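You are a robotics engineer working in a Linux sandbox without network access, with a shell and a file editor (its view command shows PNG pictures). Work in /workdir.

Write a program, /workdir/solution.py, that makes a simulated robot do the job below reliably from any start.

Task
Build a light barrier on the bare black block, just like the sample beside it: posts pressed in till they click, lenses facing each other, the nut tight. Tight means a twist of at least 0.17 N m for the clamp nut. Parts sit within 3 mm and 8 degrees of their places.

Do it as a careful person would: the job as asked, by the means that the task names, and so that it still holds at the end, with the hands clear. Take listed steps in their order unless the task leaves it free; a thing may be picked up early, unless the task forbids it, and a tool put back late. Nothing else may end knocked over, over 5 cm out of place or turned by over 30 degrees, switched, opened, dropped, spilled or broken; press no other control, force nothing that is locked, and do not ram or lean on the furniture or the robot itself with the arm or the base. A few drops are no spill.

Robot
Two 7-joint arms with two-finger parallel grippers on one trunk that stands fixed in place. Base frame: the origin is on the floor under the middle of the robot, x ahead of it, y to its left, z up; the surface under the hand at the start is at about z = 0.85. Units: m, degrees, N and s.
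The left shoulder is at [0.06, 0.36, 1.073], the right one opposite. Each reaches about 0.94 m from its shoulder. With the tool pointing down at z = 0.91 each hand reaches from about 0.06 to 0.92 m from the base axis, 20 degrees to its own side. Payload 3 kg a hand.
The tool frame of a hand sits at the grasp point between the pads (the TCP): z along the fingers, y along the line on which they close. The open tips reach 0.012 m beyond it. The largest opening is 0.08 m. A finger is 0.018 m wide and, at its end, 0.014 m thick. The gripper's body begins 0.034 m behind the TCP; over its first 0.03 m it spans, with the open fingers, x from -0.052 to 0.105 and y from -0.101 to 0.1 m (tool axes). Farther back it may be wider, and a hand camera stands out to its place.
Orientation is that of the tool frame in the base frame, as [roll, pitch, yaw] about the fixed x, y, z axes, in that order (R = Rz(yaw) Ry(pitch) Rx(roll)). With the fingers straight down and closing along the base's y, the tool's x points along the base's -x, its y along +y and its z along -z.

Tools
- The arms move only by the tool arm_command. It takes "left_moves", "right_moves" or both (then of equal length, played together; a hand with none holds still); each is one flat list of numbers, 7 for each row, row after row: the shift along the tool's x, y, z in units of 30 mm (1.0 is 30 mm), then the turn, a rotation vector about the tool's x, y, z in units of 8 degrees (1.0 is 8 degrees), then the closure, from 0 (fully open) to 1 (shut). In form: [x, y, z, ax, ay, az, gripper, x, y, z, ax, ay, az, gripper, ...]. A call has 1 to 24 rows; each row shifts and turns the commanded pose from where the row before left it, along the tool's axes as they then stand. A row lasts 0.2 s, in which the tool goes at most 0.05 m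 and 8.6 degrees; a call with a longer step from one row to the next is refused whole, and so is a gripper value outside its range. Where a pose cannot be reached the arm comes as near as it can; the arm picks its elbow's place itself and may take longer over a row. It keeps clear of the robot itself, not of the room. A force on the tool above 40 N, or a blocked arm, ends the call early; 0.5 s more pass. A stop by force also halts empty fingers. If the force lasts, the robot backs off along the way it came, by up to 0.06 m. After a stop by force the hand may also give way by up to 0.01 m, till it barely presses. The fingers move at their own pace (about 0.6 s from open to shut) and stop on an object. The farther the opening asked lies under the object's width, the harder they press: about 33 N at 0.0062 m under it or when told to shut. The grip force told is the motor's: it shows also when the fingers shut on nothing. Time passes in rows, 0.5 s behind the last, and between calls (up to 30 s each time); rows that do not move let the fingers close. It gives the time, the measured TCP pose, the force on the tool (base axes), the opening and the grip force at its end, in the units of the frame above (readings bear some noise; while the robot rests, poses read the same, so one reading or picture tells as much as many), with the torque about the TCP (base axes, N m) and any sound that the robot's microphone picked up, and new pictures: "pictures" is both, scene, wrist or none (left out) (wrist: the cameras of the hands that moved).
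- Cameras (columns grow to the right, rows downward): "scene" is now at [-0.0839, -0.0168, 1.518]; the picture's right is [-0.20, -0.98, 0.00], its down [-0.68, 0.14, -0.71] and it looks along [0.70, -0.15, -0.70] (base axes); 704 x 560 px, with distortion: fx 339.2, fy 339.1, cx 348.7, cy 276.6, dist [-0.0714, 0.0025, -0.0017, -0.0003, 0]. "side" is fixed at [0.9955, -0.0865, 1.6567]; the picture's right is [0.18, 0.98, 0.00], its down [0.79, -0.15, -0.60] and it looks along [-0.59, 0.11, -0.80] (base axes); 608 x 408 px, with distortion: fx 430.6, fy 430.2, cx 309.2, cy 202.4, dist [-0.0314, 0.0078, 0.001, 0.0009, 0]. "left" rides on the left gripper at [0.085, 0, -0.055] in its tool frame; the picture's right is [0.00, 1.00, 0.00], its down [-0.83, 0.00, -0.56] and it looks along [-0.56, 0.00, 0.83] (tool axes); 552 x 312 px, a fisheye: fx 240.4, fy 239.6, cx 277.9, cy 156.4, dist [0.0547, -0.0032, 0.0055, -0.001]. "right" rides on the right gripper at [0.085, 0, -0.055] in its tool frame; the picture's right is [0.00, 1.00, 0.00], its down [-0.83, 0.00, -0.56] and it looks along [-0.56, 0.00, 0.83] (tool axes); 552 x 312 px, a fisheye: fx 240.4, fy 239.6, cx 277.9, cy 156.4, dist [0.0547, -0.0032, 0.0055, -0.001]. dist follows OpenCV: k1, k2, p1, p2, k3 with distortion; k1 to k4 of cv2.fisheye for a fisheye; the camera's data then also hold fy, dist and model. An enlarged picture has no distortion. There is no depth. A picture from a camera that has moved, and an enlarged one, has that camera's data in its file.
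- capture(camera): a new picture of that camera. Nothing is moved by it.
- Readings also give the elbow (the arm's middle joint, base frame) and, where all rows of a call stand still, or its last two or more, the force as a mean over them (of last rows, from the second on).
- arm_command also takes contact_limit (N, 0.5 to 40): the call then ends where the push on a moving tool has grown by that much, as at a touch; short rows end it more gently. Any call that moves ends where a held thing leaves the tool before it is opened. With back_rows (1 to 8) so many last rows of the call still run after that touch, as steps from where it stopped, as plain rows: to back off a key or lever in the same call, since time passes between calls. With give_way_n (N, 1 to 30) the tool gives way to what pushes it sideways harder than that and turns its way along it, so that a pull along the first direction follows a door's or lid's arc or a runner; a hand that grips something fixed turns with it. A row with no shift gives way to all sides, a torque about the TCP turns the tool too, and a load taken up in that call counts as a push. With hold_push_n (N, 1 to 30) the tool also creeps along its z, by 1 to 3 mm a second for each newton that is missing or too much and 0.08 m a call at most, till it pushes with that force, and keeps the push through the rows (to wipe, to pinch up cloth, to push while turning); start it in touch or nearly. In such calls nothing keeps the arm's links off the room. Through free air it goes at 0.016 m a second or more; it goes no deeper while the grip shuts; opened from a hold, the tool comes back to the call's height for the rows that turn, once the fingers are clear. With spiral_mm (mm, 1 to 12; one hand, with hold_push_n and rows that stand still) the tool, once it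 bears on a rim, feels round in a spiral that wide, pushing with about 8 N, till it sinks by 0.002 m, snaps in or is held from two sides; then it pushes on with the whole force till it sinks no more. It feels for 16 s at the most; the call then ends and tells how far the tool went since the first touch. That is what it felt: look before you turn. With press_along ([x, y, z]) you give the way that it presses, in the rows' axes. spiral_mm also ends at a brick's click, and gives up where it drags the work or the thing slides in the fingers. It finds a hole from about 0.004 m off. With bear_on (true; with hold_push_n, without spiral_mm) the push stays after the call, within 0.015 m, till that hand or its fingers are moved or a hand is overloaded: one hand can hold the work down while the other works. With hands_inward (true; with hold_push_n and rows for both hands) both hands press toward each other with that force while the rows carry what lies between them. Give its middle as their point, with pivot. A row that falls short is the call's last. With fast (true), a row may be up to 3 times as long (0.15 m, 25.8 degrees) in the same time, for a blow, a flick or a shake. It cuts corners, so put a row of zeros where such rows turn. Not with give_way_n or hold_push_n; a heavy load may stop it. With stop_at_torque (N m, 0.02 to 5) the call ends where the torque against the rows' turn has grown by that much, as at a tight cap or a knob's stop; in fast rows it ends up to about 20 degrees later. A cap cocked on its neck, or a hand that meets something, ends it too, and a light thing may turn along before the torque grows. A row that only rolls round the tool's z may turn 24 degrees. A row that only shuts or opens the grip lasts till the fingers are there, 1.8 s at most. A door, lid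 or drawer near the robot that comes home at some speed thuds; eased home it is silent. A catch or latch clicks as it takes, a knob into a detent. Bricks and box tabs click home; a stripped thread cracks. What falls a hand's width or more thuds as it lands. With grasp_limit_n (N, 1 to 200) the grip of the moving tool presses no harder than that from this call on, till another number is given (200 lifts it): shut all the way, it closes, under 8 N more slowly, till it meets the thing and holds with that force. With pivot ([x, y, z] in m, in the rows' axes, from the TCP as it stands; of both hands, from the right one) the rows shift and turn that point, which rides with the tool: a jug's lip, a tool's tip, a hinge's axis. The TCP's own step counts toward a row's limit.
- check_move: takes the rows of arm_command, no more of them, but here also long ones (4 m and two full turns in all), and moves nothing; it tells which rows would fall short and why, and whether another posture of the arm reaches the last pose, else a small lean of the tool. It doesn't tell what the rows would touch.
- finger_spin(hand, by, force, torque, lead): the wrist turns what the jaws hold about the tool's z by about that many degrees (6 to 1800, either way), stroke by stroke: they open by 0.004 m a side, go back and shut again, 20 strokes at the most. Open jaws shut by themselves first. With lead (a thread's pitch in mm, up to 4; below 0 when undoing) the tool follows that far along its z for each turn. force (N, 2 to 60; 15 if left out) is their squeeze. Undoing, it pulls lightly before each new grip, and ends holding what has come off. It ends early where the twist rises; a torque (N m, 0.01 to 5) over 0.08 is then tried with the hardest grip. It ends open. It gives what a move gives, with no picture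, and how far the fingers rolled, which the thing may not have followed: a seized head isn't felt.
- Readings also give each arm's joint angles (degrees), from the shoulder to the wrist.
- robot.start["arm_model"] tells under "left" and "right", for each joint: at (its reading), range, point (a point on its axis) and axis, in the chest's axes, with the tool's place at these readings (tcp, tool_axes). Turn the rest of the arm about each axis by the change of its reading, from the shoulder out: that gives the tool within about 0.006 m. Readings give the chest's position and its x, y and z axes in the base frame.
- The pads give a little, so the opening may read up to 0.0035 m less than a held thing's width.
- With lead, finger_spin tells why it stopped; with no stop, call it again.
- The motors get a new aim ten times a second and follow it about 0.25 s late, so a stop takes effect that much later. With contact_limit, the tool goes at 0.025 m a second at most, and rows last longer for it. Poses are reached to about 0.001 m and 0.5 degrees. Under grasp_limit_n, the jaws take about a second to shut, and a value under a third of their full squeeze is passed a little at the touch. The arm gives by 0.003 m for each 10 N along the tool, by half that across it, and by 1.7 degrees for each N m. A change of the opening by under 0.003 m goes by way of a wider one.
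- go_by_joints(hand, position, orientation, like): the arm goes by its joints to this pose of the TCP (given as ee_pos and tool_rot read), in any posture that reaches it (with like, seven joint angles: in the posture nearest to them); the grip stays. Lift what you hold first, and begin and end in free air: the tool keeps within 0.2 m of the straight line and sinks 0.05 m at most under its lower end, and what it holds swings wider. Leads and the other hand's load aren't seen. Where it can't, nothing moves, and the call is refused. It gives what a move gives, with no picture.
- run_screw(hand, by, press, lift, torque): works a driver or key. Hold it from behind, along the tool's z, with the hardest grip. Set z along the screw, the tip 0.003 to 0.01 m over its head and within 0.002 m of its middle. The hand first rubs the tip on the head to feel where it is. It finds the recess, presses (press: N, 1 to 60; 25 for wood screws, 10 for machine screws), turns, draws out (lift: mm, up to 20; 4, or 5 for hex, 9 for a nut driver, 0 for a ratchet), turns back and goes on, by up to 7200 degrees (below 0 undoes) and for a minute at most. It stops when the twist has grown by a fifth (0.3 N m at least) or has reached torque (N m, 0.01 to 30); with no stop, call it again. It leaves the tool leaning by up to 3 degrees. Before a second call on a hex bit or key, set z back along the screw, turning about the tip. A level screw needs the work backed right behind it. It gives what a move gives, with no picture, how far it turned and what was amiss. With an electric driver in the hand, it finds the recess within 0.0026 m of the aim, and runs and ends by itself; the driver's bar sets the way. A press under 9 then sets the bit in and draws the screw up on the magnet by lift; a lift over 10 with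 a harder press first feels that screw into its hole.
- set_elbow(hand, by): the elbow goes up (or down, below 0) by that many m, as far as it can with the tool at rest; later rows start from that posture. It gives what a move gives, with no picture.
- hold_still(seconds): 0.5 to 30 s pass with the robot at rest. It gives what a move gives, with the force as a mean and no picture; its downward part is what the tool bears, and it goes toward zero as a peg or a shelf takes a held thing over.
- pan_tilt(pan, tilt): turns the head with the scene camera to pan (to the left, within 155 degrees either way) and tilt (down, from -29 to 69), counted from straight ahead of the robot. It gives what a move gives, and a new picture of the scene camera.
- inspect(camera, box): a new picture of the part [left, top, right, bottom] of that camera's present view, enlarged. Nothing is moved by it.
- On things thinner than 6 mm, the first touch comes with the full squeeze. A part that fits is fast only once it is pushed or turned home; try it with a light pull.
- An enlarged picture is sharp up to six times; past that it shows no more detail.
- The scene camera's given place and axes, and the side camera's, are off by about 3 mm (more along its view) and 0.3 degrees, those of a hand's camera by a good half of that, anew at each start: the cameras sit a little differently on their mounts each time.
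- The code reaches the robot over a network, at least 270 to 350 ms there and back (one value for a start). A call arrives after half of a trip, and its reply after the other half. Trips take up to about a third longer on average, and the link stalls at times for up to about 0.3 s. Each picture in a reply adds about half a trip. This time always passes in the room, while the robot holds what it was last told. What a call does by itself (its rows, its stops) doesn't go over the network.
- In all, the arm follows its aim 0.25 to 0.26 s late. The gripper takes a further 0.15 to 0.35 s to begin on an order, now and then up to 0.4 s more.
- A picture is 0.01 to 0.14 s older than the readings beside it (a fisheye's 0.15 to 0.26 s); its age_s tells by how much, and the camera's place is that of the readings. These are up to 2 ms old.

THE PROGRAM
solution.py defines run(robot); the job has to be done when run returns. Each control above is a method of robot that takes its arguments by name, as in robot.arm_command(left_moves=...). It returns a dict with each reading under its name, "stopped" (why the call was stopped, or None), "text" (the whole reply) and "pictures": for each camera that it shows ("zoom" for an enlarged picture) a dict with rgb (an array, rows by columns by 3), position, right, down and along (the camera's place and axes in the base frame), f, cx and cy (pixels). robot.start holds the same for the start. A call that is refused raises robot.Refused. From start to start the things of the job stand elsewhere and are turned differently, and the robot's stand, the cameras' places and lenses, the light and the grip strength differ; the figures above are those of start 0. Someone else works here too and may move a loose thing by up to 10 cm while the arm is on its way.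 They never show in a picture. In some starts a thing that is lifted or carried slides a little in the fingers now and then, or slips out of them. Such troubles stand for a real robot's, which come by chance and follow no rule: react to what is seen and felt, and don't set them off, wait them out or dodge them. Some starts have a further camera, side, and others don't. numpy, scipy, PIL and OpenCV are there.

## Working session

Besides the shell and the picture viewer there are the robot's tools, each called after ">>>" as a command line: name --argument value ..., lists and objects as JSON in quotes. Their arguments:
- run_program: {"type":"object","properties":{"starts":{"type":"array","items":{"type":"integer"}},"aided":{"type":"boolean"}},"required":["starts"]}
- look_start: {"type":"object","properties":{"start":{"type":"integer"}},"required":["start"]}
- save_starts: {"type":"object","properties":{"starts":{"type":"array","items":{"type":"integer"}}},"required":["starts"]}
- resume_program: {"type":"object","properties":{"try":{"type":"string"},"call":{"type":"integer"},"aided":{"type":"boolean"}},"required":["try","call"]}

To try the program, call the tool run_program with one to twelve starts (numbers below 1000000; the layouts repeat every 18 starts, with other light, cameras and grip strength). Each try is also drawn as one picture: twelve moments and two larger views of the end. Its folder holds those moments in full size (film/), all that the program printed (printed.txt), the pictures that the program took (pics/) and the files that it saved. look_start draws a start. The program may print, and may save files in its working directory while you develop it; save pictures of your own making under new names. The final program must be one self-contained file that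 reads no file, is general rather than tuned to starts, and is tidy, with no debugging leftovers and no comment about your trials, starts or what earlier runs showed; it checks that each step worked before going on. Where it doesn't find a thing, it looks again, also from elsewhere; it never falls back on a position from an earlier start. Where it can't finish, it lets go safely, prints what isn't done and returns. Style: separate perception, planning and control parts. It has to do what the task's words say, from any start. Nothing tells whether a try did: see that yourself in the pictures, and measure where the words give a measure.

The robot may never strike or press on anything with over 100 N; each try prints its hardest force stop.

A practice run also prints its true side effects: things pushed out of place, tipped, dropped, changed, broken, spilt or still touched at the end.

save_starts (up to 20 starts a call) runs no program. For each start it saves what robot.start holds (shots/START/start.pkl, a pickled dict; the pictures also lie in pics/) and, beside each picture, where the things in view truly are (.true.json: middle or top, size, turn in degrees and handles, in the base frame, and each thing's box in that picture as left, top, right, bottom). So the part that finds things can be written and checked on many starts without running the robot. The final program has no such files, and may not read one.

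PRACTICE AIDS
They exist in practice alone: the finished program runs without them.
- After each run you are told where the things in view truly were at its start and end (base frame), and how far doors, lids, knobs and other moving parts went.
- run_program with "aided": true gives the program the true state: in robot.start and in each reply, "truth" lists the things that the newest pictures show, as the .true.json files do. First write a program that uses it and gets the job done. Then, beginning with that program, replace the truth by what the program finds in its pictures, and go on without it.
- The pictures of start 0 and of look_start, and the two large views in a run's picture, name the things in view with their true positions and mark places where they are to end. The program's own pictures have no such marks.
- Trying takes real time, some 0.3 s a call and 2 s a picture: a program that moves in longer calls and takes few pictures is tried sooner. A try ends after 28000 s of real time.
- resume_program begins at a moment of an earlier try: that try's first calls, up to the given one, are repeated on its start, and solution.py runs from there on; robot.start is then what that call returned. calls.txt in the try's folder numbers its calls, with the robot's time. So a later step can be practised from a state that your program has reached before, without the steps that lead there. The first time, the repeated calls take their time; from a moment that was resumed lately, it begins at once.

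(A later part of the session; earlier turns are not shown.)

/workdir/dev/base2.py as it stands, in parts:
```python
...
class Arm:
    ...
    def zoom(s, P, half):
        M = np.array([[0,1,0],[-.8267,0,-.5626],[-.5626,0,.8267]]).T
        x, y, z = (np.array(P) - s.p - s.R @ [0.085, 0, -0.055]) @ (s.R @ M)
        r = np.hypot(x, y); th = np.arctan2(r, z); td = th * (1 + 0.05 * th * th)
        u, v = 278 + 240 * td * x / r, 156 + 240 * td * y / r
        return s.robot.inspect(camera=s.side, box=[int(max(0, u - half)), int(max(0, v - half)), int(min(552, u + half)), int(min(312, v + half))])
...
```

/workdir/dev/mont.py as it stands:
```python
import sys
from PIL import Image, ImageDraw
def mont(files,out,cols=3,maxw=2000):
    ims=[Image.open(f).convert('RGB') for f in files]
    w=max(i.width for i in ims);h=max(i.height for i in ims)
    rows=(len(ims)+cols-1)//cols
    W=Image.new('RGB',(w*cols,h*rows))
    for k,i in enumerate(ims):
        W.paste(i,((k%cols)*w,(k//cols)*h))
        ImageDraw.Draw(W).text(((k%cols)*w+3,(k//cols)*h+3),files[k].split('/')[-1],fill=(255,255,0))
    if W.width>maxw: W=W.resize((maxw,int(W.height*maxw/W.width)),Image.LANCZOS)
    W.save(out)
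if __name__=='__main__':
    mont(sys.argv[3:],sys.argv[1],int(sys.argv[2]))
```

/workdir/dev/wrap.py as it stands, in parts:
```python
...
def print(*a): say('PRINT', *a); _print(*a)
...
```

>>> run_program --starts '[212,213,214,215,216,217,218,219,220,221,222,223]'

```text
start 212: the program ran to its end; ended at 688 s after 370 calls; force stops 0; side effects: none; picture: runs/037_start212/film.png
truly, at the start (base frame, m): barrier block middle [0.607, 0.11, 0.884], turned -51.0 degrees; sender head middle [0.504, 0.025, 0.86], turned -150.0 degrees; receiver head middle [0.398, 0.122, 0.86], turned -71.0 degrees; fibre amplifier middle [0.418, 0.06, 0.859], turned 169.0 degrees; clamp strap middle [0.589, -0.087, 0.854], turned 10.0 degrees; acrylic post middle [0.719, 0.035, 0.888], turned -69.0 degrees; acrylic post middle [0.737, -0.01, 0.888], turned -69.0 degrees; clamp nut middle [0.538, 0.07, 0.857], turned -62.0 degrees; controller power switch middle [0.735, 0.382, 0.973], turned to 18.0 degrees (shut -18.0, open 18.0); zero button middle [0.802, 0.308, 0.959], slid to -0.0 (shut 0.0, open 0.003); gate cable plug middle [0.688, 0.314, 0.878], turned -45.0 degrees; sample barrier middle [0.475, 0.215, 0.9], turned -14.0 degrees; seat cable plug middle [0.736, 0.266, 0.878], turned -45.0 degrees; bulb test button middle [0.848, 0.262, 0.959], slid to -0.0 (shut 0.0, open 0.003); holder cable plug middle [0.784, 0.218, 0.878], turned -45.0 degrees; post holder middle [0.728, 0.013, 0.86], turned -69.0 degrees
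truly, at the end (base frame, m): barrier block middle [0.607, 0.109, 0.884], turned -51.0 degrees; sender head middle [0.601, 0.152, 0.94], turned -51.0 degrees; receiver head middle [0.647, 0.095, 0.94], turned 129.0 degrees; fibre amplifier middle [0.577, 0.117, 0.887], turned -51.0 degrees; clamp strap middle [0.606, 0.083, 0.9], turned -53.0 degrees; acrylic post middle [0.649, 0.092, 0.909], turned -51.0 degrees; acrylic post middle [0.599, 0.154, 0.909], turned -51.0 degrees; clamp nut middle [0.604, 0.085, 0.912], turned -96.0 degrees; sample barrier middle [0.475, 0.215, 0.9], turned -14.0 degrees; controller power switch middle [0.735, 0.382, 0.973], turned to 18.0 degrees (shut -18.0, open 18.0); gate cable plug middle [0.688, 0.314, 0.878], turned -45.0 degrees
truly, parts that move: controller power switch turns from -18 (shut) to 18 (open) degrees: 18 at the start, 18 to 18 on the way, 18 at the end; zero button slides from 0 (shut) to 3 (open) mm: -0 at the start, -0 to -0 on the way, -0 at the end; bulb test button slides from 0 (shut) to 3 (open) mm: -0 at the start, -0 to -0 on the way, -0 at the end
Trying again: the sender head slipped out of the fingers.
The light barrier is built.

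start 213: the program ran to its end; ended at 660 s after 342 calls; force stops 0; side effects: none; picture: runs/037_start213/film.png
truly, at the start (base frame, m): barrier block middle [0.51, 0.142, 0.884], turned -38.0 degrees; sender head middle [0.359, 0.062, 0.86], turned 125.0 degrees; receiver head middle [0.591, 0.031, 0.86], turned -168.0 degrees; fibre amplifier middle [0.38, 0.003, 0.859], turned 108.0 degrees; clamp strap middle [0.426, 0.078, 0.854], turned -9.0 degrees; acrylic post middle [0.474, 0.025, 0.888], turned -37.0 degrees; acrylic post middle [0.513, -0.004, 0.888], turned -37.0 degrees; clamp nut middle [0.453, -0.053, 0.857], turned 74.0 degrees; controller power switch middle [0.629, 0.417, 0.973], turned to 18.0 degrees (shut -18.0, open 18.0); zero button middle [0.696, 0.343, 0.959], slid to -0.0 (shut 0.0, open 0.003); bulb test button middle [0.742, 0.297, 0.959], slid to -0.0 (shut 0.0, open 0.003); seat cable plug middle [0.63, 0.301, 0.878], turned -45.0 degrees; gate cable plug middle [0.582, 0.349, 0.878], turned -45.0 degrees; holder cable plug middle [0.678, 0.254, 0.878], turned -45.0 degrees; post holder middle [0.493, 0.01, 0.86], turned -37.0 degrees; gate sensor cable middle [0.782, 0.021, 0.857]
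truly, at the end (base frame, m): barrier block middle [0.51, 0.141, 0.884], turned -37.0 degrees; sender head middle [0.494, 0.181, 0.94], turned -37.0 degrees; receiver head middle [0.552, 0.136, 0.94], turned 143.0 degrees; fibre amplifier middle [0.479, 0.142, 0.887], turned -38.0 degrees; clamp strap middle [0.515, 0.114, 0.9], turned -37.0 degrees; acrylic post middle [0.555, 0.134, 0.909], turned -37.0 degrees; acrylic post middle [0.491, 0.183, 0.909], turned -37.0 degrees; clamp nut middle [0.512, 0.116, 0.912], turned 65.0 degrees; controller power switch middle [0.629, 0.417, 0.973], turned to 18.0 degrees (shut -18.0, open 18.0); sample barrier middle [0.341, 0.221, 0.9], turned -57.0 degrees; gate cable plug middle [0.582, 0.349, 0.878], turned -45.0 degrees; zero button middle [0.696, 0.343, 0.959], slid to -0.0 (shut 0.0, open 0.003); seat cable plug middle [0.63, 0.301, 0.878], turned -45.0 degrees; bulb test button middle [0.742, 0.297, 0.959], slid to -0.0 (shut 0.0, open 0.003)
truly, parts that move: controller power switch turns from -18 (shut) to 18 (open) degrees: 18 at the start, 18 to 18 on the way, 18 at the end; zero button slides from 0 (shut) to 3 (open) mm: -0 at the start, -0 to -0 on the way, -0 at the end; bulb test button slides from 0 (shut) to 3 (open) mm: -0 at the start, -0 to -0 on the way, -0 at the end
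Trying again: the amplifier is not where it was.
The light barrier is built.

start 214: the program ran to its end; ended at 593 s after 315 calls; force stops 0; side effects: none; picture: runs/037_start214/film.png
truly, at the start (base frame, m): barrier block middle [0.563, -0.03, 0.884], turned -146.0 degrees; sender head middle [0.443, -0.083, 0.86], turned 180.0 degrees; receiver head middle [0.552, -0.16, 0.86], turned -110.0 degrees; fibre amplifier middle [0.436, -0.012, 0.859], turned 141.0 degrees; clamp strap middle [0.596, -0.241, 0.854], turned 120.0 degrees; acrylic post middle [0.7, -0.063, 0.888], turned -52.0 degrees; acrylic post middle [0.73, -0.101, 0.888], turned -52.0 degrees; clamp nut middle [0.631, -0.15, 0.857], turned -18.0 degrees; controller power switch middle [0.735, 0.311, 0.973], turned to 18.0 degrees (shut -18.0, open 18.0); zero button middle [0.802, 0.237, 0.959], slid to -0.0 (shut 0.0, open 0.003); gate cable plug middle [0.688, 0.243, 0.878], turned -45.0 degrees; seat cable plug middle [0.736, 0.195, 0.878], turned -45.0 degrees; bulb test button middle [0.848, 0.191, 0.959], slid to -0.0 (shut 0.0, open 0.003); sample barrier middle [0.459, 0.104, 0.9], turned -58.0 degrees; holder cable plug middle [0.784, 0.148, 0.878], turned -45.0 degrees; post holder middle [0.715, -0.082, 0.86], turned -52.0 degrees
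truly, at the end (base frame, m): barrier block middle [0.562, -0.03, 0.884], turned -146.0 degrees; sender head middle [0.605, -0.028, 0.94], turned -146.0 degrees; receiver head middle [0.545, -0.069, 0.94], turned 34.0 degrees; fibre amplifier middle [0.573, -0.002, 0.887], turned -146.0 degrees; clamp strap middle [0.535, -0.027, 0.9], turned -145.0 degrees; acrylic post middle [0.542, -0.071, 0.909], turned 34.0 degrees; acrylic post middle [0.608, -0.026, 0.909], turned 34.0 degrees; clamp nut middle [0.538, -0.025, 0.912], turned -30.0 degrees; controller power switch middle [0.735, 0.311, 0.973], turned to 18.0 degrees (shut -18.0, open 18.0); sample barrier middle [0.459, 0.104, 0.9], turned -58.0 degrees
truly, parts that move: controller power switch turns from -18 (shut) to 18 (open) degrees: 18 at the start, 18 to 18 on the way, 18 at the end; zero button slides from 0 (shut) to 3 (open) mm: -0 at the start, -0 to -0 on the way, -0 at the end; bulb test button slides from 0 (shut) to 3 (open) mm: -0 at the start, -0 to -0 on the way, -0 at the end
The light barrier is built.

start 215: the program ran to its end; ended at 739 s after 387 calls; force stops 0; side effects: none; picture: runs/037_start215/film.png
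truly, at the start (base frame, m): barrier block middle [0.663, 0.083, 0.884], turned -39.0 degrees; sender head middle [0.57, 0.068, 0.86], turned -51.0 degrees; receiver head middle [0.707, -0.092, 0.86], turned 23.0 degrees; fibre amplifier middle [0.488, 0.062, 0.859], turned 21.0 degrees; clamp strap middle [0.6, -0.079, 0.854], turned 137.0 degrees; acrylic post middle [0.751, -0.057, 0.888], turned -44.0 degrees; acrylic post middle [0.786, -0.091, 0.888], turned -44.0 degrees; clamp nut middle [0.744, 0.011, 0.857], turned 91.0 degrees; sample barrier middle [0.573, 0.213, 0.9], turned -41.0 degrees; controller power switch middle [0.806, 0.381, 0.973], turned to 18.0 degrees (shut -18.0, open 18.0); post holder middle [0.768, -0.074, 0.86], turned -44.0 degrees; gate cable plug middle [0.759, 0.314, 0.878], turned -45.0 degrees; zero button middle [0.873, 0.308, 0.959], slid to -0.0 (shut 0.0, open 0.003); seat cable plug middle [0.807, 0.266, 0.878], turned -45.0 degrees; holder cable plug middle [0.855, 0.218, 0.878], turned -45.0 degrees; bulb test button middle [0.919, 0.262, 0.959], slid to -0.0 (shut 0.0, open 0.003)
truly, at the end (base frame, m): barrier block middle [0.662, 0.083, 0.884], turned -39.0 degrees; sender head middle [0.647, 0.122, 0.94], turned -39.0 degrees; receiver head middle [0.704, 0.077, 0.94], turned 141.0 degrees; fibre amplifier middle [0.632, 0.085, 0.887], turned -39.0 degrees; clamp strap middle [0.667, 0.056, 0.9], turned -38.0 degrees; acrylic post middle [0.645, 0.125, 0.909], turned -39.0 degrees; acrylic post middle [0.707, 0.075, 0.909], turned -39.0 degrees; clamp nut middle [0.664, 0.058, 0.912], turned 95.0 degrees; sample barrier middle [0.573, 0.213, 0.9], turned -41.0 degrees
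truly, parts that move: controller power switch turns from -18 (shut) to 18 (open) degrees: 18 at the start, 18 to 18 on the way, 18 at the end; zero button slides from 0 (shut) to 3 (open) mm: -0 at the start, -0 to -0 on the way, -0 at the end; bulb test button slides from 0 (shut) to 3 (open) mm: -0 at the start, -0 to -0 on the way, -0 at the end
Trying again: the post holder is not where it was.
Trying again: the sender head slipped out of the fingers.
The light barrier is built.

start 216: the program ran to its end; ended at 596 s after 312 calls; force stops 0; side effects: none; picture: runs/037_start216/film.png
truly, at the start (base frame, m): barrier block middle [0.491, 0.044, 0.884], turned -136.0 degrees; sender head middle [0.521, -0.072, 0.86], turned -3.0 degrees; receiver head middle [0.731, -0.104, 0.86], turned 8.0 degrees; fibre amplifier middle [0.297, 0.101, 0.859], turned -91.0 degrees; clamp strap middle [0.351, 0.044, 0.854], turned -20.0 degrees; acrylic post middle [0.607, -0.013, 0.888], turned -45.0 degrees; acrylic post middle [0.641, -0.046, 0.888], turned -45.0 degrees; clamp nut middle [0.453, -0.08, 0.857], turned -53.0 degrees; sample barrier middle [0.389, 0.215, 0.9], turned -58.0 degrees; gate cable plug middle [0.618, 0.314, 0.878], turned -45.0 degrees; zero button middle [0.732, 0.308, 0.959], slid to -0.0 (shut 0.0, open 0.003); seat cable plug middle [0.665, 0.266, 0.878], turned -45.0 degrees; holder cable plug middle [0.713, 0.218, 0.878], turned -45.0 degrees; bulb test button middle [0.778, 0.262, 0.959], slid to -0.0 (shut 0.0, open 0.003); post holder middle [0.624, -0.03, 0.86], turned -45.0 degrees
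truly, at the end (base frame, m): barrier block middle [0.491, 0.044, 0.884], turned -136.0 degrees; sender head middle [0.532, 0.053, 0.94], turned -137.0 degrees; receiver head middle [0.48, 0.003, 0.94], turned 43.0 degrees; fibre amplifier middle [0.496, 0.073, 0.887], turned -136.0 degrees; clamp strap middle [0.464, 0.043, 0.9], turned -137.0 degrees; acrylic post middle [0.477, 0.0, 0.909], turned -137.0 degrees; acrylic post middle [0.535, 0.055, 0.909], turned 44.0 degrees; clamp nut middle [0.466, 0.045, 0.912], turned -42.0 degrees; sample barrier middle [0.389, 0.215, 0.9], turned -58.0 degrees; controller power switch middle [0.664, 0.382, 0.973], turned to 18.0 degrees (shut -18.0, open 18.0); gate cable plug middle [0.618, 0.314, 0.878], turned -45.0 degrees; zero button middle [0.732, 0.308, 0.959], slid to -0.0 (shut 0.0, open 0.003); seat cable plug middle [0.665, 0.266, 0.878], turned -45.0 degrees
truly, parts that move: zero button slides from 0 (shut) to 3 (open) mm: -0 at the start, -0 to -0 on the way, -0 at the end; bulb test button slides from 0 (shut) to 3 (open) mm: -0 at the start, -0 to -0 on the way, -0 at the end; controller power switch turns from -18 (shut) to 18 (open) degrees: 18 at the start, 18 to 18 on the way, 18 at the end; black torch switch slides from 0 (shut) to 7 (open) mm: -0 at the start, -0 to -0 on the way, -0 at the end; sprung fixture plate slides from 0 (shut) to 4 (open) mm: -0 at the start, -0 to -0 on the way, -0 at the end
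The light barrier is built.

start 217: the program ran to its end; ended at 660 s after 339 calls; force stops 0; side effects: none; picture: runs/037_start217/film.png
truly, at the start (base frame, m): barrier block middle [0.512, 0.095, 0.884], turned -46.0 degrees; sender head middle [0.372, 0.059, 0.86], turned -31.0 degrees; receiver head middle [0.617, 0.017, 0.86], turned 53.0 degrees; fibre amplifier middle [0.391, 0.144, 0.859], turned -169.0 degrees; clamp strap middle [0.683, -0.108, 0.854], turned 94.0 degrees; acrylic post middle [0.694, 0.039, 0.888], turned -28.0 degrees; acrylic post middle [0.737, 0.016, 0.888], turned -28.0 degrees; clamp nut middle [0.572, -0.034, 0.857], turned -136.0 degrees; sample barrier middle [0.457, 0.263, 0.9], turned -22.0 degrees; controller power switch middle [0.699, 0.417, 0.973], turned to 18.0 degrees (shut -18.0, open 18.0); gate cable plug middle [0.653, 0.349, 0.878], turned -45.0 degrees; zero button middle [0.767, 0.343, 0.959], slid to -0.0 (shut 0.0, open 0.003); seat cable plug middle [0.701, 0.301, 0.878], turned -45.0 degrees; bulb test button middle [0.813, 0.297, 0.959], slid to -0.0 (shut 0.0, open 0.003); holder cable plug middle [0.748, 0.253, 0.878], turned -45.0 degrees; post holder middle [0.715, 0.027, 0.86], turned -28.0 degrees
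truly, at the end (base frame, m): barrier block middle [0.512, 0.094, 0.884], turned -46.0 degrees; sender head middle [0.503, 0.136, 0.94], turned -46.0 degrees; receiver head middle [0.553, 0.083, 0.94], turned 133.0 degrees; fibre amplifier middle [0.482, 0.1, 0.887], turned -46.0 degrees; clamp strap middle [0.513, 0.067, 0.9], turned -47.0 degrees; acrylic post middle [0.5, 0.138, 0.909], turned -46.0 degrees; acrylic post middle [0.556, 0.08, 0.909], turned -47.0 degrees; clamp nut middle [0.511, 0.069, 0.912], turned -134.0 degrees; sample barrier middle [0.457, 0.263, 0.9], turned -22.0 degrees; controller power switch middle [0.699, 0.417, 0.973], turned to 18.0 degrees (shut -18.0, open 18.0); gate cable plug middle [0.653, 0.349, 0.878], turned -45.0 degrees
truly, parts that move: controller power switch turns from -18 (shut) to 18 (open) degrees: 18 at the start, 18 to 18 on the way, 18 at the end; zero button slides from 0 (shut) to 3 (open) mm: -0 at the start, -0 to -0 on the way, -0 at the end; bulb test button slides from 0 (shut) to 3 (open) mm: -0 at the start, -0 to -0 on the way, -0 at the end
The light barrier is built.

start 218: the program ran to its end; ended at 655 s after 358 calls; force stops 0; side effects: none; picture: runs/037_start218/film.png
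truly, at the start (base frame, m): barrier block middle [0.496, 0.136, 0.884], turned -50.0 degrees; sender head middle [0.403, -0.027, 0.86], turned -175.0 degrees; receiver head middle [0.441, 0.078, 0.86], turned -106.0 degrees; fibre amplifier middle [0.302, 0.062, 0.859], turned 132.0 degrees; clamp strap middle [0.471, -0.04, 0.854], turned -140.0 degrees; acrylic post middle [0.618, 0.068, 0.888], turned -50.0 degrees; acrylic post middle [0.648, 0.031, 0.888], turned -50.0 degrees; clamp nut middle [0.541, 0.029, 0.857], turned -124.0 degrees; controller power switch middle [0.629, 0.417, 0.973], turned to 18.0 degrees (shut -18.0, open 18.0); zero button middle [0.696, 0.343, 0.959], slid to -0.0 (shut 0.0, open 0.003); gate cable plug middle [0.582, 0.349, 0.878], turned -45.0 degrees; seat cable plug middle [0.63, 0.301, 0.878], turned -45.0 degrees; bulb test button middle [0.742, 0.297, 0.959], slid to -0.0 (shut 0.0, open 0.003); holder cable plug middle [0.678, 0.254, 0.878], turned -45.0 degrees; sample barrier middle [0.363, 0.234, 0.9], turned -21.0 degrees; post holder middle [0.633, 0.05, 0.86], turned -50.0 degrees
truly, at the end (base frame, m): barrier block middle [0.496, 0.136, 0.884], turned -50.0 degrees; sender head middle [0.49, 0.178, 0.94], turned -49.0 degrees; receiver head middle [0.536, 0.123, 0.94], turned 130.0 degrees; fibre amplifier middle [0.466, 0.143, 0.887], turned -50.0 degrees; clamp strap middle [0.496, 0.109, 0.9], turned -50.0 degrees; acrylic post middle [0.487, 0.181, 0.909], turned -50.0 degrees; acrylic post middle [0.539, 0.12, 0.909], turned -50.0 degrees; clamp nut middle [0.493, 0.111, 0.912], turned -125.0 degrees; controller power switch middle [0.629, 0.417, 0.973], turned to 18.0 degrees (shut -18.0, open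 18.0); sample barrier middle [0.363, 0.234, 0.9], turned -21.0 degrees; gate cable plug middle [0.582, 0.349, 0.878], turned -45.0 degrees; zero button middle [0.696, 0.343, 0.959], slid to -0.0 (shut 0.0, open 0.003); seat cable plug middle [0.63, 0.301, 0.878], turned -45.0 degrees; bulb test button middle [0.742, 0.297, 0.959], slid to -0.0 (shut 0.0, open 0.003)
truly, parts that move: controller power switch turns from -18 (shut) to 18 (open) degrees: 18 at the start, 18 to 18 on the way, 18 at the end; zero button slides from 0 (shut) to 3 (open) mm: -0 at the start, -0 to -0 on the way, -0 at the end; bulb test button slides from 0 (shut) to 3 (open) mm: -0 at the start, -0 to -0 on the way, -0 at the end
The light barrier is built.

start 219: the program ran to its end; ended at 602 s after 311 calls; force stops 0; side effects: none; picture: runs/037_start219/film.png
truly, at the start (base frame, m): barrier block middle [0.565, 0.08, 0.884], turned 149.0 degrees; sender head middle [0.731, -0.115, 0.86], turned -90.0 degrees; receiver head middle [0.667, -0.194, 0.86], turned 42.0 degrees; fibre amplifier middle [0.562, -0.153, 0.859], turned 110.0 degrees; clamp strap middle [0.395, 0.031, 0.854], turned 17.0 degrees; acrylic post middle [0.601, -0.043, 0.888], turned -46.0 degrees; acrylic post middle [0.634, -0.077, 0.888], turned -46.0 degrees; clamp nut middle [0.514, -0.014, 0.857], turned -82.0 degrees; controller power switch middle [0.699, 0.346, 0.973], turned to 18.0 degrees (shut -18.0, open 18.0); zero button middle [0.767, 0.273, 0.959], slid to -0.0 (shut 0.0, open 0.003); gate cable plug middle [0.653, 0.279, 0.878], turned -45.0 degrees; bulb test button middle [0.813, 0.227, 0.959], slid to -0.0 (shut 0.0, open 0.003); seat cable plug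 middle [0.701, 0.231, 0.878], turned -45.0 degrees; holder cable plug middle [0.748, 0.183, 0.878], turned -45.0 degrees; sample barrier middle [0.461, 0.205, 0.9], turned -53.0 degrees; post holder middle [0.617, -0.06, 0.86], turned -46.0 degrees
truly, at the end (base frame, m): barrier block middle [0.566, 0.08, 0.884], turned 149.0 degrees; sender head middle [0.586, 0.043, 0.94], turned 150.0 degrees; receiver head middle [0.523, 0.08, 0.94], turned -31.0 degrees; fibre amplifier middle [0.595, 0.083, 0.887], turned 149.0 degrees; clamp strap middle [0.557, 0.106, 0.9], turned 148.0 degrees; acrylic post middle [0.52, 0.082, 0.909], turned -31.0 degrees; acrylic post middle [0.589, 0.041, 0.909], turned -30.0 degrees; clamp nut middle [0.56, 0.104, 0.912], turned -106.0 degrees; sample barrier middle [0.461, 0.205, 0.9], turned -53.0 degrees; controller power switch middle [0.699, 0.346, 0.973], turned to 18.0 degrees (shut -18.0, open 18.0); gate cable plug middle [0.653, 0.279, 0.878], turned -45.0 degrees
truly, parts that move: controller power switch turns from -18 (shut) to 18 (open) degrees: 18 at the start, 18 to 18 on the way, 18 at the end; zero button slides from 0 (shut) to 3 (open) mm: -0 at the start, -0 to -0 on the way, -0 at the end; bulb test button slides from 0 (shut) to 3 (open) mm: -0 at the start, -0 to -0 on the way, -0 at the end; sprung fixture plate slides from 0 (shut) to 4 (open) mm: -0 at the start, -0 to -0 on the way, -0 at the end
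The light barrier is built.

start 220: the program ran to its end; ended at 713 s after 363 calls; force stops 0; side effects: none; picture: runs/037_start220/film.png
truly, at the start (base frame, m): barrier block middle [0.629, 0.042, 0.884], turned -43.0 degrees; sender head middle [0.669, -0.109, 0.86], turned 103.0 degrees; receiver head middle [0.633, -0.071, 0.86], turned -102.0 degrees; fibre amplifier middle [0.554, -0.024, 0.859], turned -58.0 degrees; clamp strap middle [0.777, -0.146, 0.854], turned 134.0 degrees; acrylic post middle [0.761, -0.063, 0.888], turned -45.0 degrees; acrylic post middle [0.795, -0.097, 0.888], turned -45.0 degrees; clamp nut middle [0.492, -0.037, 0.857], turned -17.0 degrees; controller power switch middle [0.77, 0.346, 0.973], turned to 18.0 degrees (shut -18.0, open 18.0); zero button middle [0.838, 0.272, 0.959], slid to -0.0 (shut 0.0, open 0.003); gate cable plug middle [0.724, 0.278, 0.878], turned -45.0 degrees; seat cable plug middle [0.771, 0.231, 0.878], turned -45.0 degrees; bulb test button middle [0.884, 0.226, 0.959], slid to -0.0 (shut 0.0, open 0.003); holder cable plug middle [0.819, 0.183, 0.878], turned -45.0 degrees; sample barrier middle [0.477, 0.125, 0.9], turned -38.0 degrees; post holder middle [0.778, -0.08, 0.86], turned -45.0 degrees
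truly, at the end (base frame, m): barrier block middle [0.629, 0.041, 0.884], turned -43.0 degrees; sender head middle [0.617, 0.082, 0.94], turned -43.0 degrees; receiver head middle [0.671, 0.032, 0.94], turned 137.0 degrees; fibre amplifier middle [0.599, 0.045, 0.887], turned -43.0 degrees; clamp strap middle [0.631, 0.014, 0.9], turned -43.0 degrees; acrylic post middle [0.615, 0.085, 0.909], turned -43.0 degrees; acrylic post middle [0.673, 0.03, 0.909], turned -43.0 degrees; clamp nut middle [0.629, 0.016, 0.912], turned -53.0 degrees; sample barrier middle [0.477, 0.125, 0.9], turned -38.0 degrees
truly, parts that move: controller power switch turns from -18 (shut) to 18 (open) degrees: 18 at the start, 18 to 18 on the way, 18 at the end; zero button slides from 0 (shut) to 3 (open) mm: -0 at the start, -0 to -0 on the way, -0 at the end; bulb test button slides from 0 (shut) to 3 (open) mm: -0 at the start, -0 to -0 on the way, -0 at the end; sprung fixture plate slides from 0 (shut) to 4 (open) mm: -0 at the start, -0 to -0 on the way, -0 at the end; black torch switch slides from 0 (shut) to 7 (open) mm: -0 at the start, -0 to -0 on the way, -0 at the end
Trying again: the clamp strap slipped out of the fingers.
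Trying again: the clamp nut is not where it was.
The light barrier is built.

start 221: the program ran to its end; ended at 627 s after 339 calls; force stops 0; side effects: none; picture: runs/037_start221/film.png
truly, at the start (base frame, m): barrier block middle [0.535, 0.151, 0.884], turned -51.0 degrees; sender head middle [0.407, 0.031, 0.86], turned -29.0 degrees; receiver head middle [0.437, 0.074, 0.86], turned -18.0 degrees; fibre amplifier middle [0.324, 0.134, 0.859], turned -58.0 degrees; clamp strap middle [0.294, 0.185, 0.854], turned 36.0 degrees; acrylic post middle [0.652, 0.05, 0.888], turned -21.0 degrees; acrylic post middle [0.696, 0.032, 0.888], turned -21.0 degrees; clamp nut middle [0.489, -0.018, 0.857], turned -177.0 degrees; controller power switch middle [0.664, 0.452, 0.973], turned to 18.0 degrees (shut -18.0, open 18.0); sample barrier middle [0.394, 0.26, 0.9], turned -37.0 degrees; post holder middle [0.674, 0.041, 0.86], turned -21.0 degrees; zero button middle [0.732, 0.379, 0.959], slid to -0.0 (shut 0.0, open 0.003); gate cable plug middle [0.618, 0.385, 0.878], turned -45.0 degrees; seat cable plug middle [0.665, 0.337, 0.878], turned -45.0 degrees; bulb test button middle [0.778, 0.333, 0.959], slid to -0.0 (shut 0.0, open 0.003); holder cable plug middle [0.713, 0.289, 0.878], turned -45.0 degrees
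truly, at the end (base frame, m): barrier block middle [0.535, 0.15, 0.884], turned -52.0 degrees; sender head middle [0.529, 0.192, 0.94], turned -52.0 degrees; receiver head middle [0.575, 0.135, 0.94], turned 128.0 degrees; fibre amplifier middle [0.506, 0.158, 0.887], turned -51.0 degrees; clamp strap middle [0.534, 0.123, 0.9], turned -52.0 degrees; acrylic post middle [0.577, 0.132, 0.909], turned -52.0 degrees; acrylic post middle [0.527, 0.195, 0.909], turned -52.0 degrees; clamp nut middle [0.531, 0.126, 0.912], turned -179.0 degrees; sample barrier middle [0.394, 0.26, 0.9], turned -37.0 degrees; controller power switch middle [0.664, 0.452, 0.973], turned to 18.0 degrees (shut -18.0, open 18.0); gate cable plug middle [0.618, 0.385, 0.878], turned -45.0 degrees; seat cable plug middle [0.665, 0.337, 0.878], turned -45.0 degrees; zero button middle [0.732, 0.379, 0.959], slid to -0.0 (shut 0.0, open 0.003)
truly, parts that move: controller power switch turns from -18 (shut) to 18 (open) degrees: 18 at the start, 18 to 18 on the way, 18 at the end; zero button slides from 0 (shut) to 3 (open) mm: -0 at the start, -0 to -0 on the way, -0 at the end; bulb test button slides from 0 (shut) to 3 (open) mm: -0 at the start, -0 to -0 on the way, -0 at the end
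The light barrier is built.

start 222: the program ran to its end; ended at 1117 s after 493 calls; force stops 0; side effects: none; picture: runs/037_start222/film.png
truly, at the start (base frame, m): barrier block middle [0.677, 0.075, 0.884], turned -54.0 degrees; sender head middle [0.701, -0.083, 0.86], turned -69.0 degrees; receiver head middle [0.851, -0.073, 0.86], turned 9.0 degrees; fibre amplifier middle [0.485, -0.001, 0.859], turned 110.0 degrees; clamp strap middle [0.659, -0.143, 0.854], turned 164.0 degrees; acrylic post middle [0.735, -0.038, 0.888], turned -48.0 degrees; acrylic post middle [0.767, -0.074, 0.888], turned -48.0 degrees; clamp nut middle [0.629, -0.031, 0.857], turned 173.0 degrees; sample barrier middle [0.552, 0.049, 0.9], turned -45.0 degrees; gate cable plug middle [0.759, 0.314, 0.878], turned -45.0 degrees; post holder middle [0.751, -0.056, 0.86], turned -48.0 degrees; controller power switch middle [0.806, 0.381, 0.973], turned to 18.0 degrees (shut -18.0, open 18.0); seat cable plug middle [0.807, 0.266, 0.878], turned -45.0 degrees; zero button middle [0.873, 0.308, 0.959], slid to -0.0 (shut 0.0, open 0.003); holder cable plug middle [0.855, 0.218, 0.878], turned -45.0 degrees
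truly, at the end (base frame, m): barrier block middle [0.676, 0.075, 0.884], turned -55.0 degrees; sender head middle [0.673, 0.118, 0.94], turned -55.0 degrees; receiver head middle [0.715, 0.058, 0.94], turned 125.0 degrees; fibre amplifier middle [0.648, 0.085, 0.887], turned -55.0 degrees; clamp strap middle [0.673, 0.048, 0.9], turned -56.0 degrees; acrylic post middle [0.671, 0.12, 0.909], turned -55.0 degrees; acrylic post middle [0.717, 0.055, 0.909], turned -55.0 degrees; clamp nut middle [0.671, 0.051, 0.912], turned -156.0 degrees
truly, parts that move: controller power switch turns from -18 (shut) to 18 (open) degrees: 18 at the start, 18 to 18 on the way, 18 at the end; zero button slides from 0 (shut) to 3 (open) mm: -0 at the start, -0 to -0 on the way, -0 at the end; bulb test button slides from 0 (shut) to 3 (open) mm: -0 at the start, -0 to -0 on the way, -0 at the end; sprung fixture plate slides from 0 (shut) to 4 (open) mm: -0 at the start, -0 to -0 on the way, -0 at the end
Trying again: the clamp nut slipped out of the fingers.
The light barrier is built.

start 223: the program ran to its end; ended at 775 s after 392 calls; force stops 0; side effects: none; picture: runs/037_start223/film.png
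truly, at the start (base frame, m): barrier block middle [0.703, 0.102, 0.884], turned -49.0 degrees; sender head middle [0.855, -0.048, 0.86], turned -126.0 degrees; receiver head middle [0.801, -0.157, 0.86], turned -99.0 degrees; fibre amplifier middle [0.581, -0.073, 0.859], turned 169.0 degrees; clamp strap middle [0.533, 0.027, 0.854], turned -154.0 degrees; acrylic post middle [0.692, -0.094, 0.888], turned -15.0 degrees; acrylic post middle [0.739, -0.107, 0.888], turned -15.0 degrees; clamp nut middle [0.644, 0.032, 0.857], turned 144.0 degrees; sample barrier middle [0.522, 0.193, 0.9], turned -22.0 degrees; gate cable plug middle [0.759, 0.314, 0.878], turned -45.0 degrees; controller power switch middle [0.806, 0.381, 0.973], turned to 18.0 degrees (shut -18.0, open 18.0); seat cable plug middle [0.807, 0.266, 0.878], turned -45.0 degrees; zero button middle [0.873, 0.308, 0.959], slid to -0.0 (shut 0.0, open 0.003); post holder middle [0.715, -0.1, 0.86], turned -15.0 degrees; holder cable plug middle [0.855, 0.218, 0.878], turned -45.0 degrees; bulb test button middle [0.919, 0.262, 0.959], slid to -0.0 (shut 0.0, open 0.003)
truly, at the end (base frame, m): barrier block middle [0.703, 0.102, 0.884], turned -49.0 degrees; sender head middle [0.695, 0.143, 0.94], turned -48.0 degrees; receiver head middle [0.743, 0.089, 0.94], turned 131.0 degrees; fibre amplifier middle [0.673, 0.108, 0.887], turned -49.0 degrees; clamp strap middle [0.703, 0.074, 0.9], turned -50.0 degrees; acrylic post middle [0.693, 0.146, 0.909], turned -49.0 degrees; acrylic post middle [0.746, 0.086, 0.909], turned -49.0 degrees; clamp nut middle [0.701, 0.077, 0.912], turned 144.0 degrees; sample barrier middle [0.522, 0.193, 0.9], turned -22.0 degrees
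truly, parts that move: controller power switch turns from -18 (shut) to 18 (open) degrees: 18 at the start, 18 to 18 on the way, 18 at the end; zero button slides from 0 (shut) to 3 (open) mm: -0 at the start, -0 to -0 on the way, -0 at the end; bulb test button slides from 0 (shut) to 3 (open) mm: -0 at the start, -0 to -0 on the way, -0 at the end; sprung fixture plate slides from 0 (shut) to 4 (open) mm: -0 at the start, -0 to -0 on the way, -0 at the end
Trying again: the right arm cannot take the sender head that way.
The light barrier is built.
```

```bash
cd /workdir; cmp solution.py runs/037_start223/solution.py && cmp solution.py runs/036_start200/solution.py && echo same; grep -c "dev only" solution.py; cat runs/03[67]*/printed.txt | sort | uniq -c; python3 - <<'EOF'
import numpy as np
E={212:"607 109 884 -51 601 152 940 -51 647 95 940 129 577 117 887 -51 606 83 900 -53 649 92 909 -51 599 154 909 -51 604 85 912 0",
213:"510 141 884 -37 494 181 940 -37 552 136 940 143 479 142 887 -38 515 114 900 -37 555 134 909 -37 491 183 909 -37 512 116 912 0",
214:"562 -30 884 -146 605 -28 940 -146 545 -69 940 34 573 -2 887 -146 535 -27 900 -145 542 -71 909 34 608 -26 909 34 538 -25 912 0",
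215:"662 83 884 -39 647 122 940 -39 704 77 940 141 632 85 887 -39 667 56 900 -38 645 125 909 -39 707 75 909 -39 664 58 912 0",
216:"491 44 884 -136 532 53 940 -137 480 3 940 43 496 73 887 -136 464 43 900 -137 477 0 909 -137 535 55 909 44 466 45 912 0",
217:"512 94 884 -46 503 136 940 -46 553 83 940 133 482 100 887 -46 513 67 900 -47 500 138 909 -46 556 80 909 -47 511 69 912 0",
218:"496 136 884 -50 490 178 940 -49 536 123 940 130 466 143 887 -50 496 109 900 -50 487 181 909 -50 539 120 909 -50 493 111 912 0",
219:"566 80 884 149 586 43 940 150 523 80 940 -31 595 83 887 149 557 106 900 148 520 82 909 -31 589 41 909 -30 560 104 912 0",
220:"629 41 884 -43 617 82 940 -43 671 32 940 137 599 45 887 -43 631 14 900 -43 615 85 909 -43 673 30 909 -43 629 16 912 0",
221:"535 150 884 -52 529 192 940 -52 575 135 940 128 506 158 887 -51 534 123 900 -52 577 132 909 -52 527 195 909 -52 531 126 912 0",
222:"676 75 884 -55 673 118 940 -55 715 58 940 125 648 85 887 -55 673 48 900 -56 671 120 909 -55 717 55 909 -55 671 51 912 0",
223:"703 102 884 -49 695 143 940 -48 743 89 940 131 673 108 887 -49 703 74 900 -50 693 146 909 -49 746 86 909 -49 701 77 912 0"}
want=np.array([(-36.5,22,940,0),(36.5,22,940,180),(-24.5,-18,887,0),(20.5,-18,900,0),(-40,22,909,0),(40,22,909,0),(17,-18,912.5,0)])
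for s,t in E.items():
    v=np.array(t.split(),float).reshape(8,4); b=v[0]; a=np.radians(b[3]); R=np.array([[np.cos(a),np.sin(a)],[-np.sin(a),np.cos(a)]])
    p=v[1:].copy(); p[:,:2]=(p[:,:2]-b[:2])@R.T; p[:,3]-=b[3]
    if p[4,0]>0: p[[4,5]]=p[[5,4]]
    d=np.linalg.norm(p[:,:3]-want[:,:3],axis=1); per=np.array([360,360,360,360,180,180]); t=np.abs((p[:6,3]-want[:6,3]+per/2)%per-per/2)
    print(s,'%.1f mm %.0f deg'%(d.max(),t.max()),end='; ')
EOF
cd dev; python3 - <<'EOF'
import glob
from mont import mont
fs=[]
for s in (212,215,220,222):
    z=sorted(glob.glob(f'/workdir/runs/037_start{s}/pics/*zoom.png'))
    fs+= [z[-2], z[-1]]
mont(fs,'/workdir/pics/a.png',4,1400)
EOF
```

```text
same
0
     24 The light barrier is built.
      2 Trying again: the amplifier is not where it was.
      2 Trying again: the amplifier slipped out of the fingers.
      1 Trying again: the clamp nut is not where it was.
      1 Trying again: the clamp nut slipped out of the fingers.
      1 Trying again: the clamp strap is not where it was.
      1 Trying again: the clamp strap slipped out of the fingers.
      1 Trying again: the post holder is not where it was.
      1 Trying again: the right arm cannot take the sender head that way.
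      2 Trying again: the sender head slipped out of the fingers.
212 1.3 mm 2 deg; 213 1.0 mm 1 deg; 214 1.0 mm 1 deg; 215 1.2 mm 1 deg; 216 1.0 mm 1 deg; 217 0.9 mm 1 deg; 218 0.9 mm 1 deg; 219 1.3 mm 1 deg; 220 0.7 mm 0 deg; 221 0.9 mm 1 deg; 222 0.8 mm 1 deg; 223 1.2 mm 1 deg; 
```

View /workdir/pics/a.png

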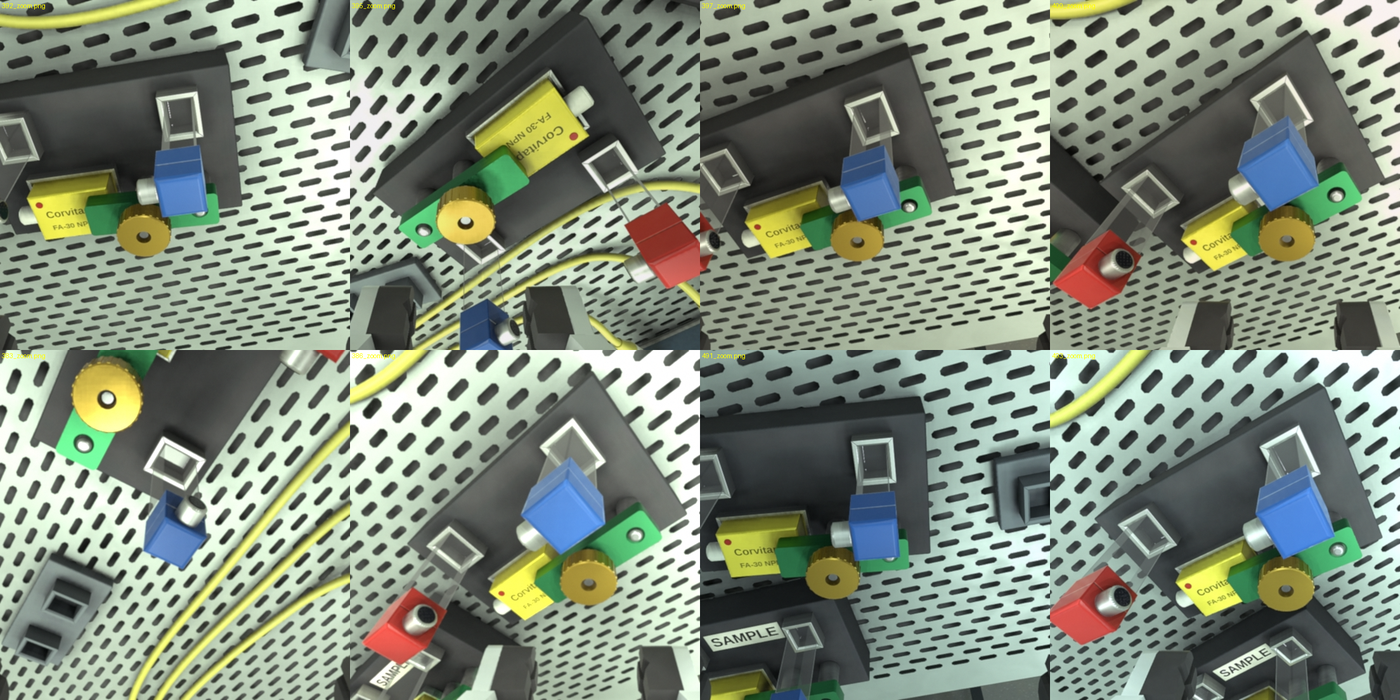

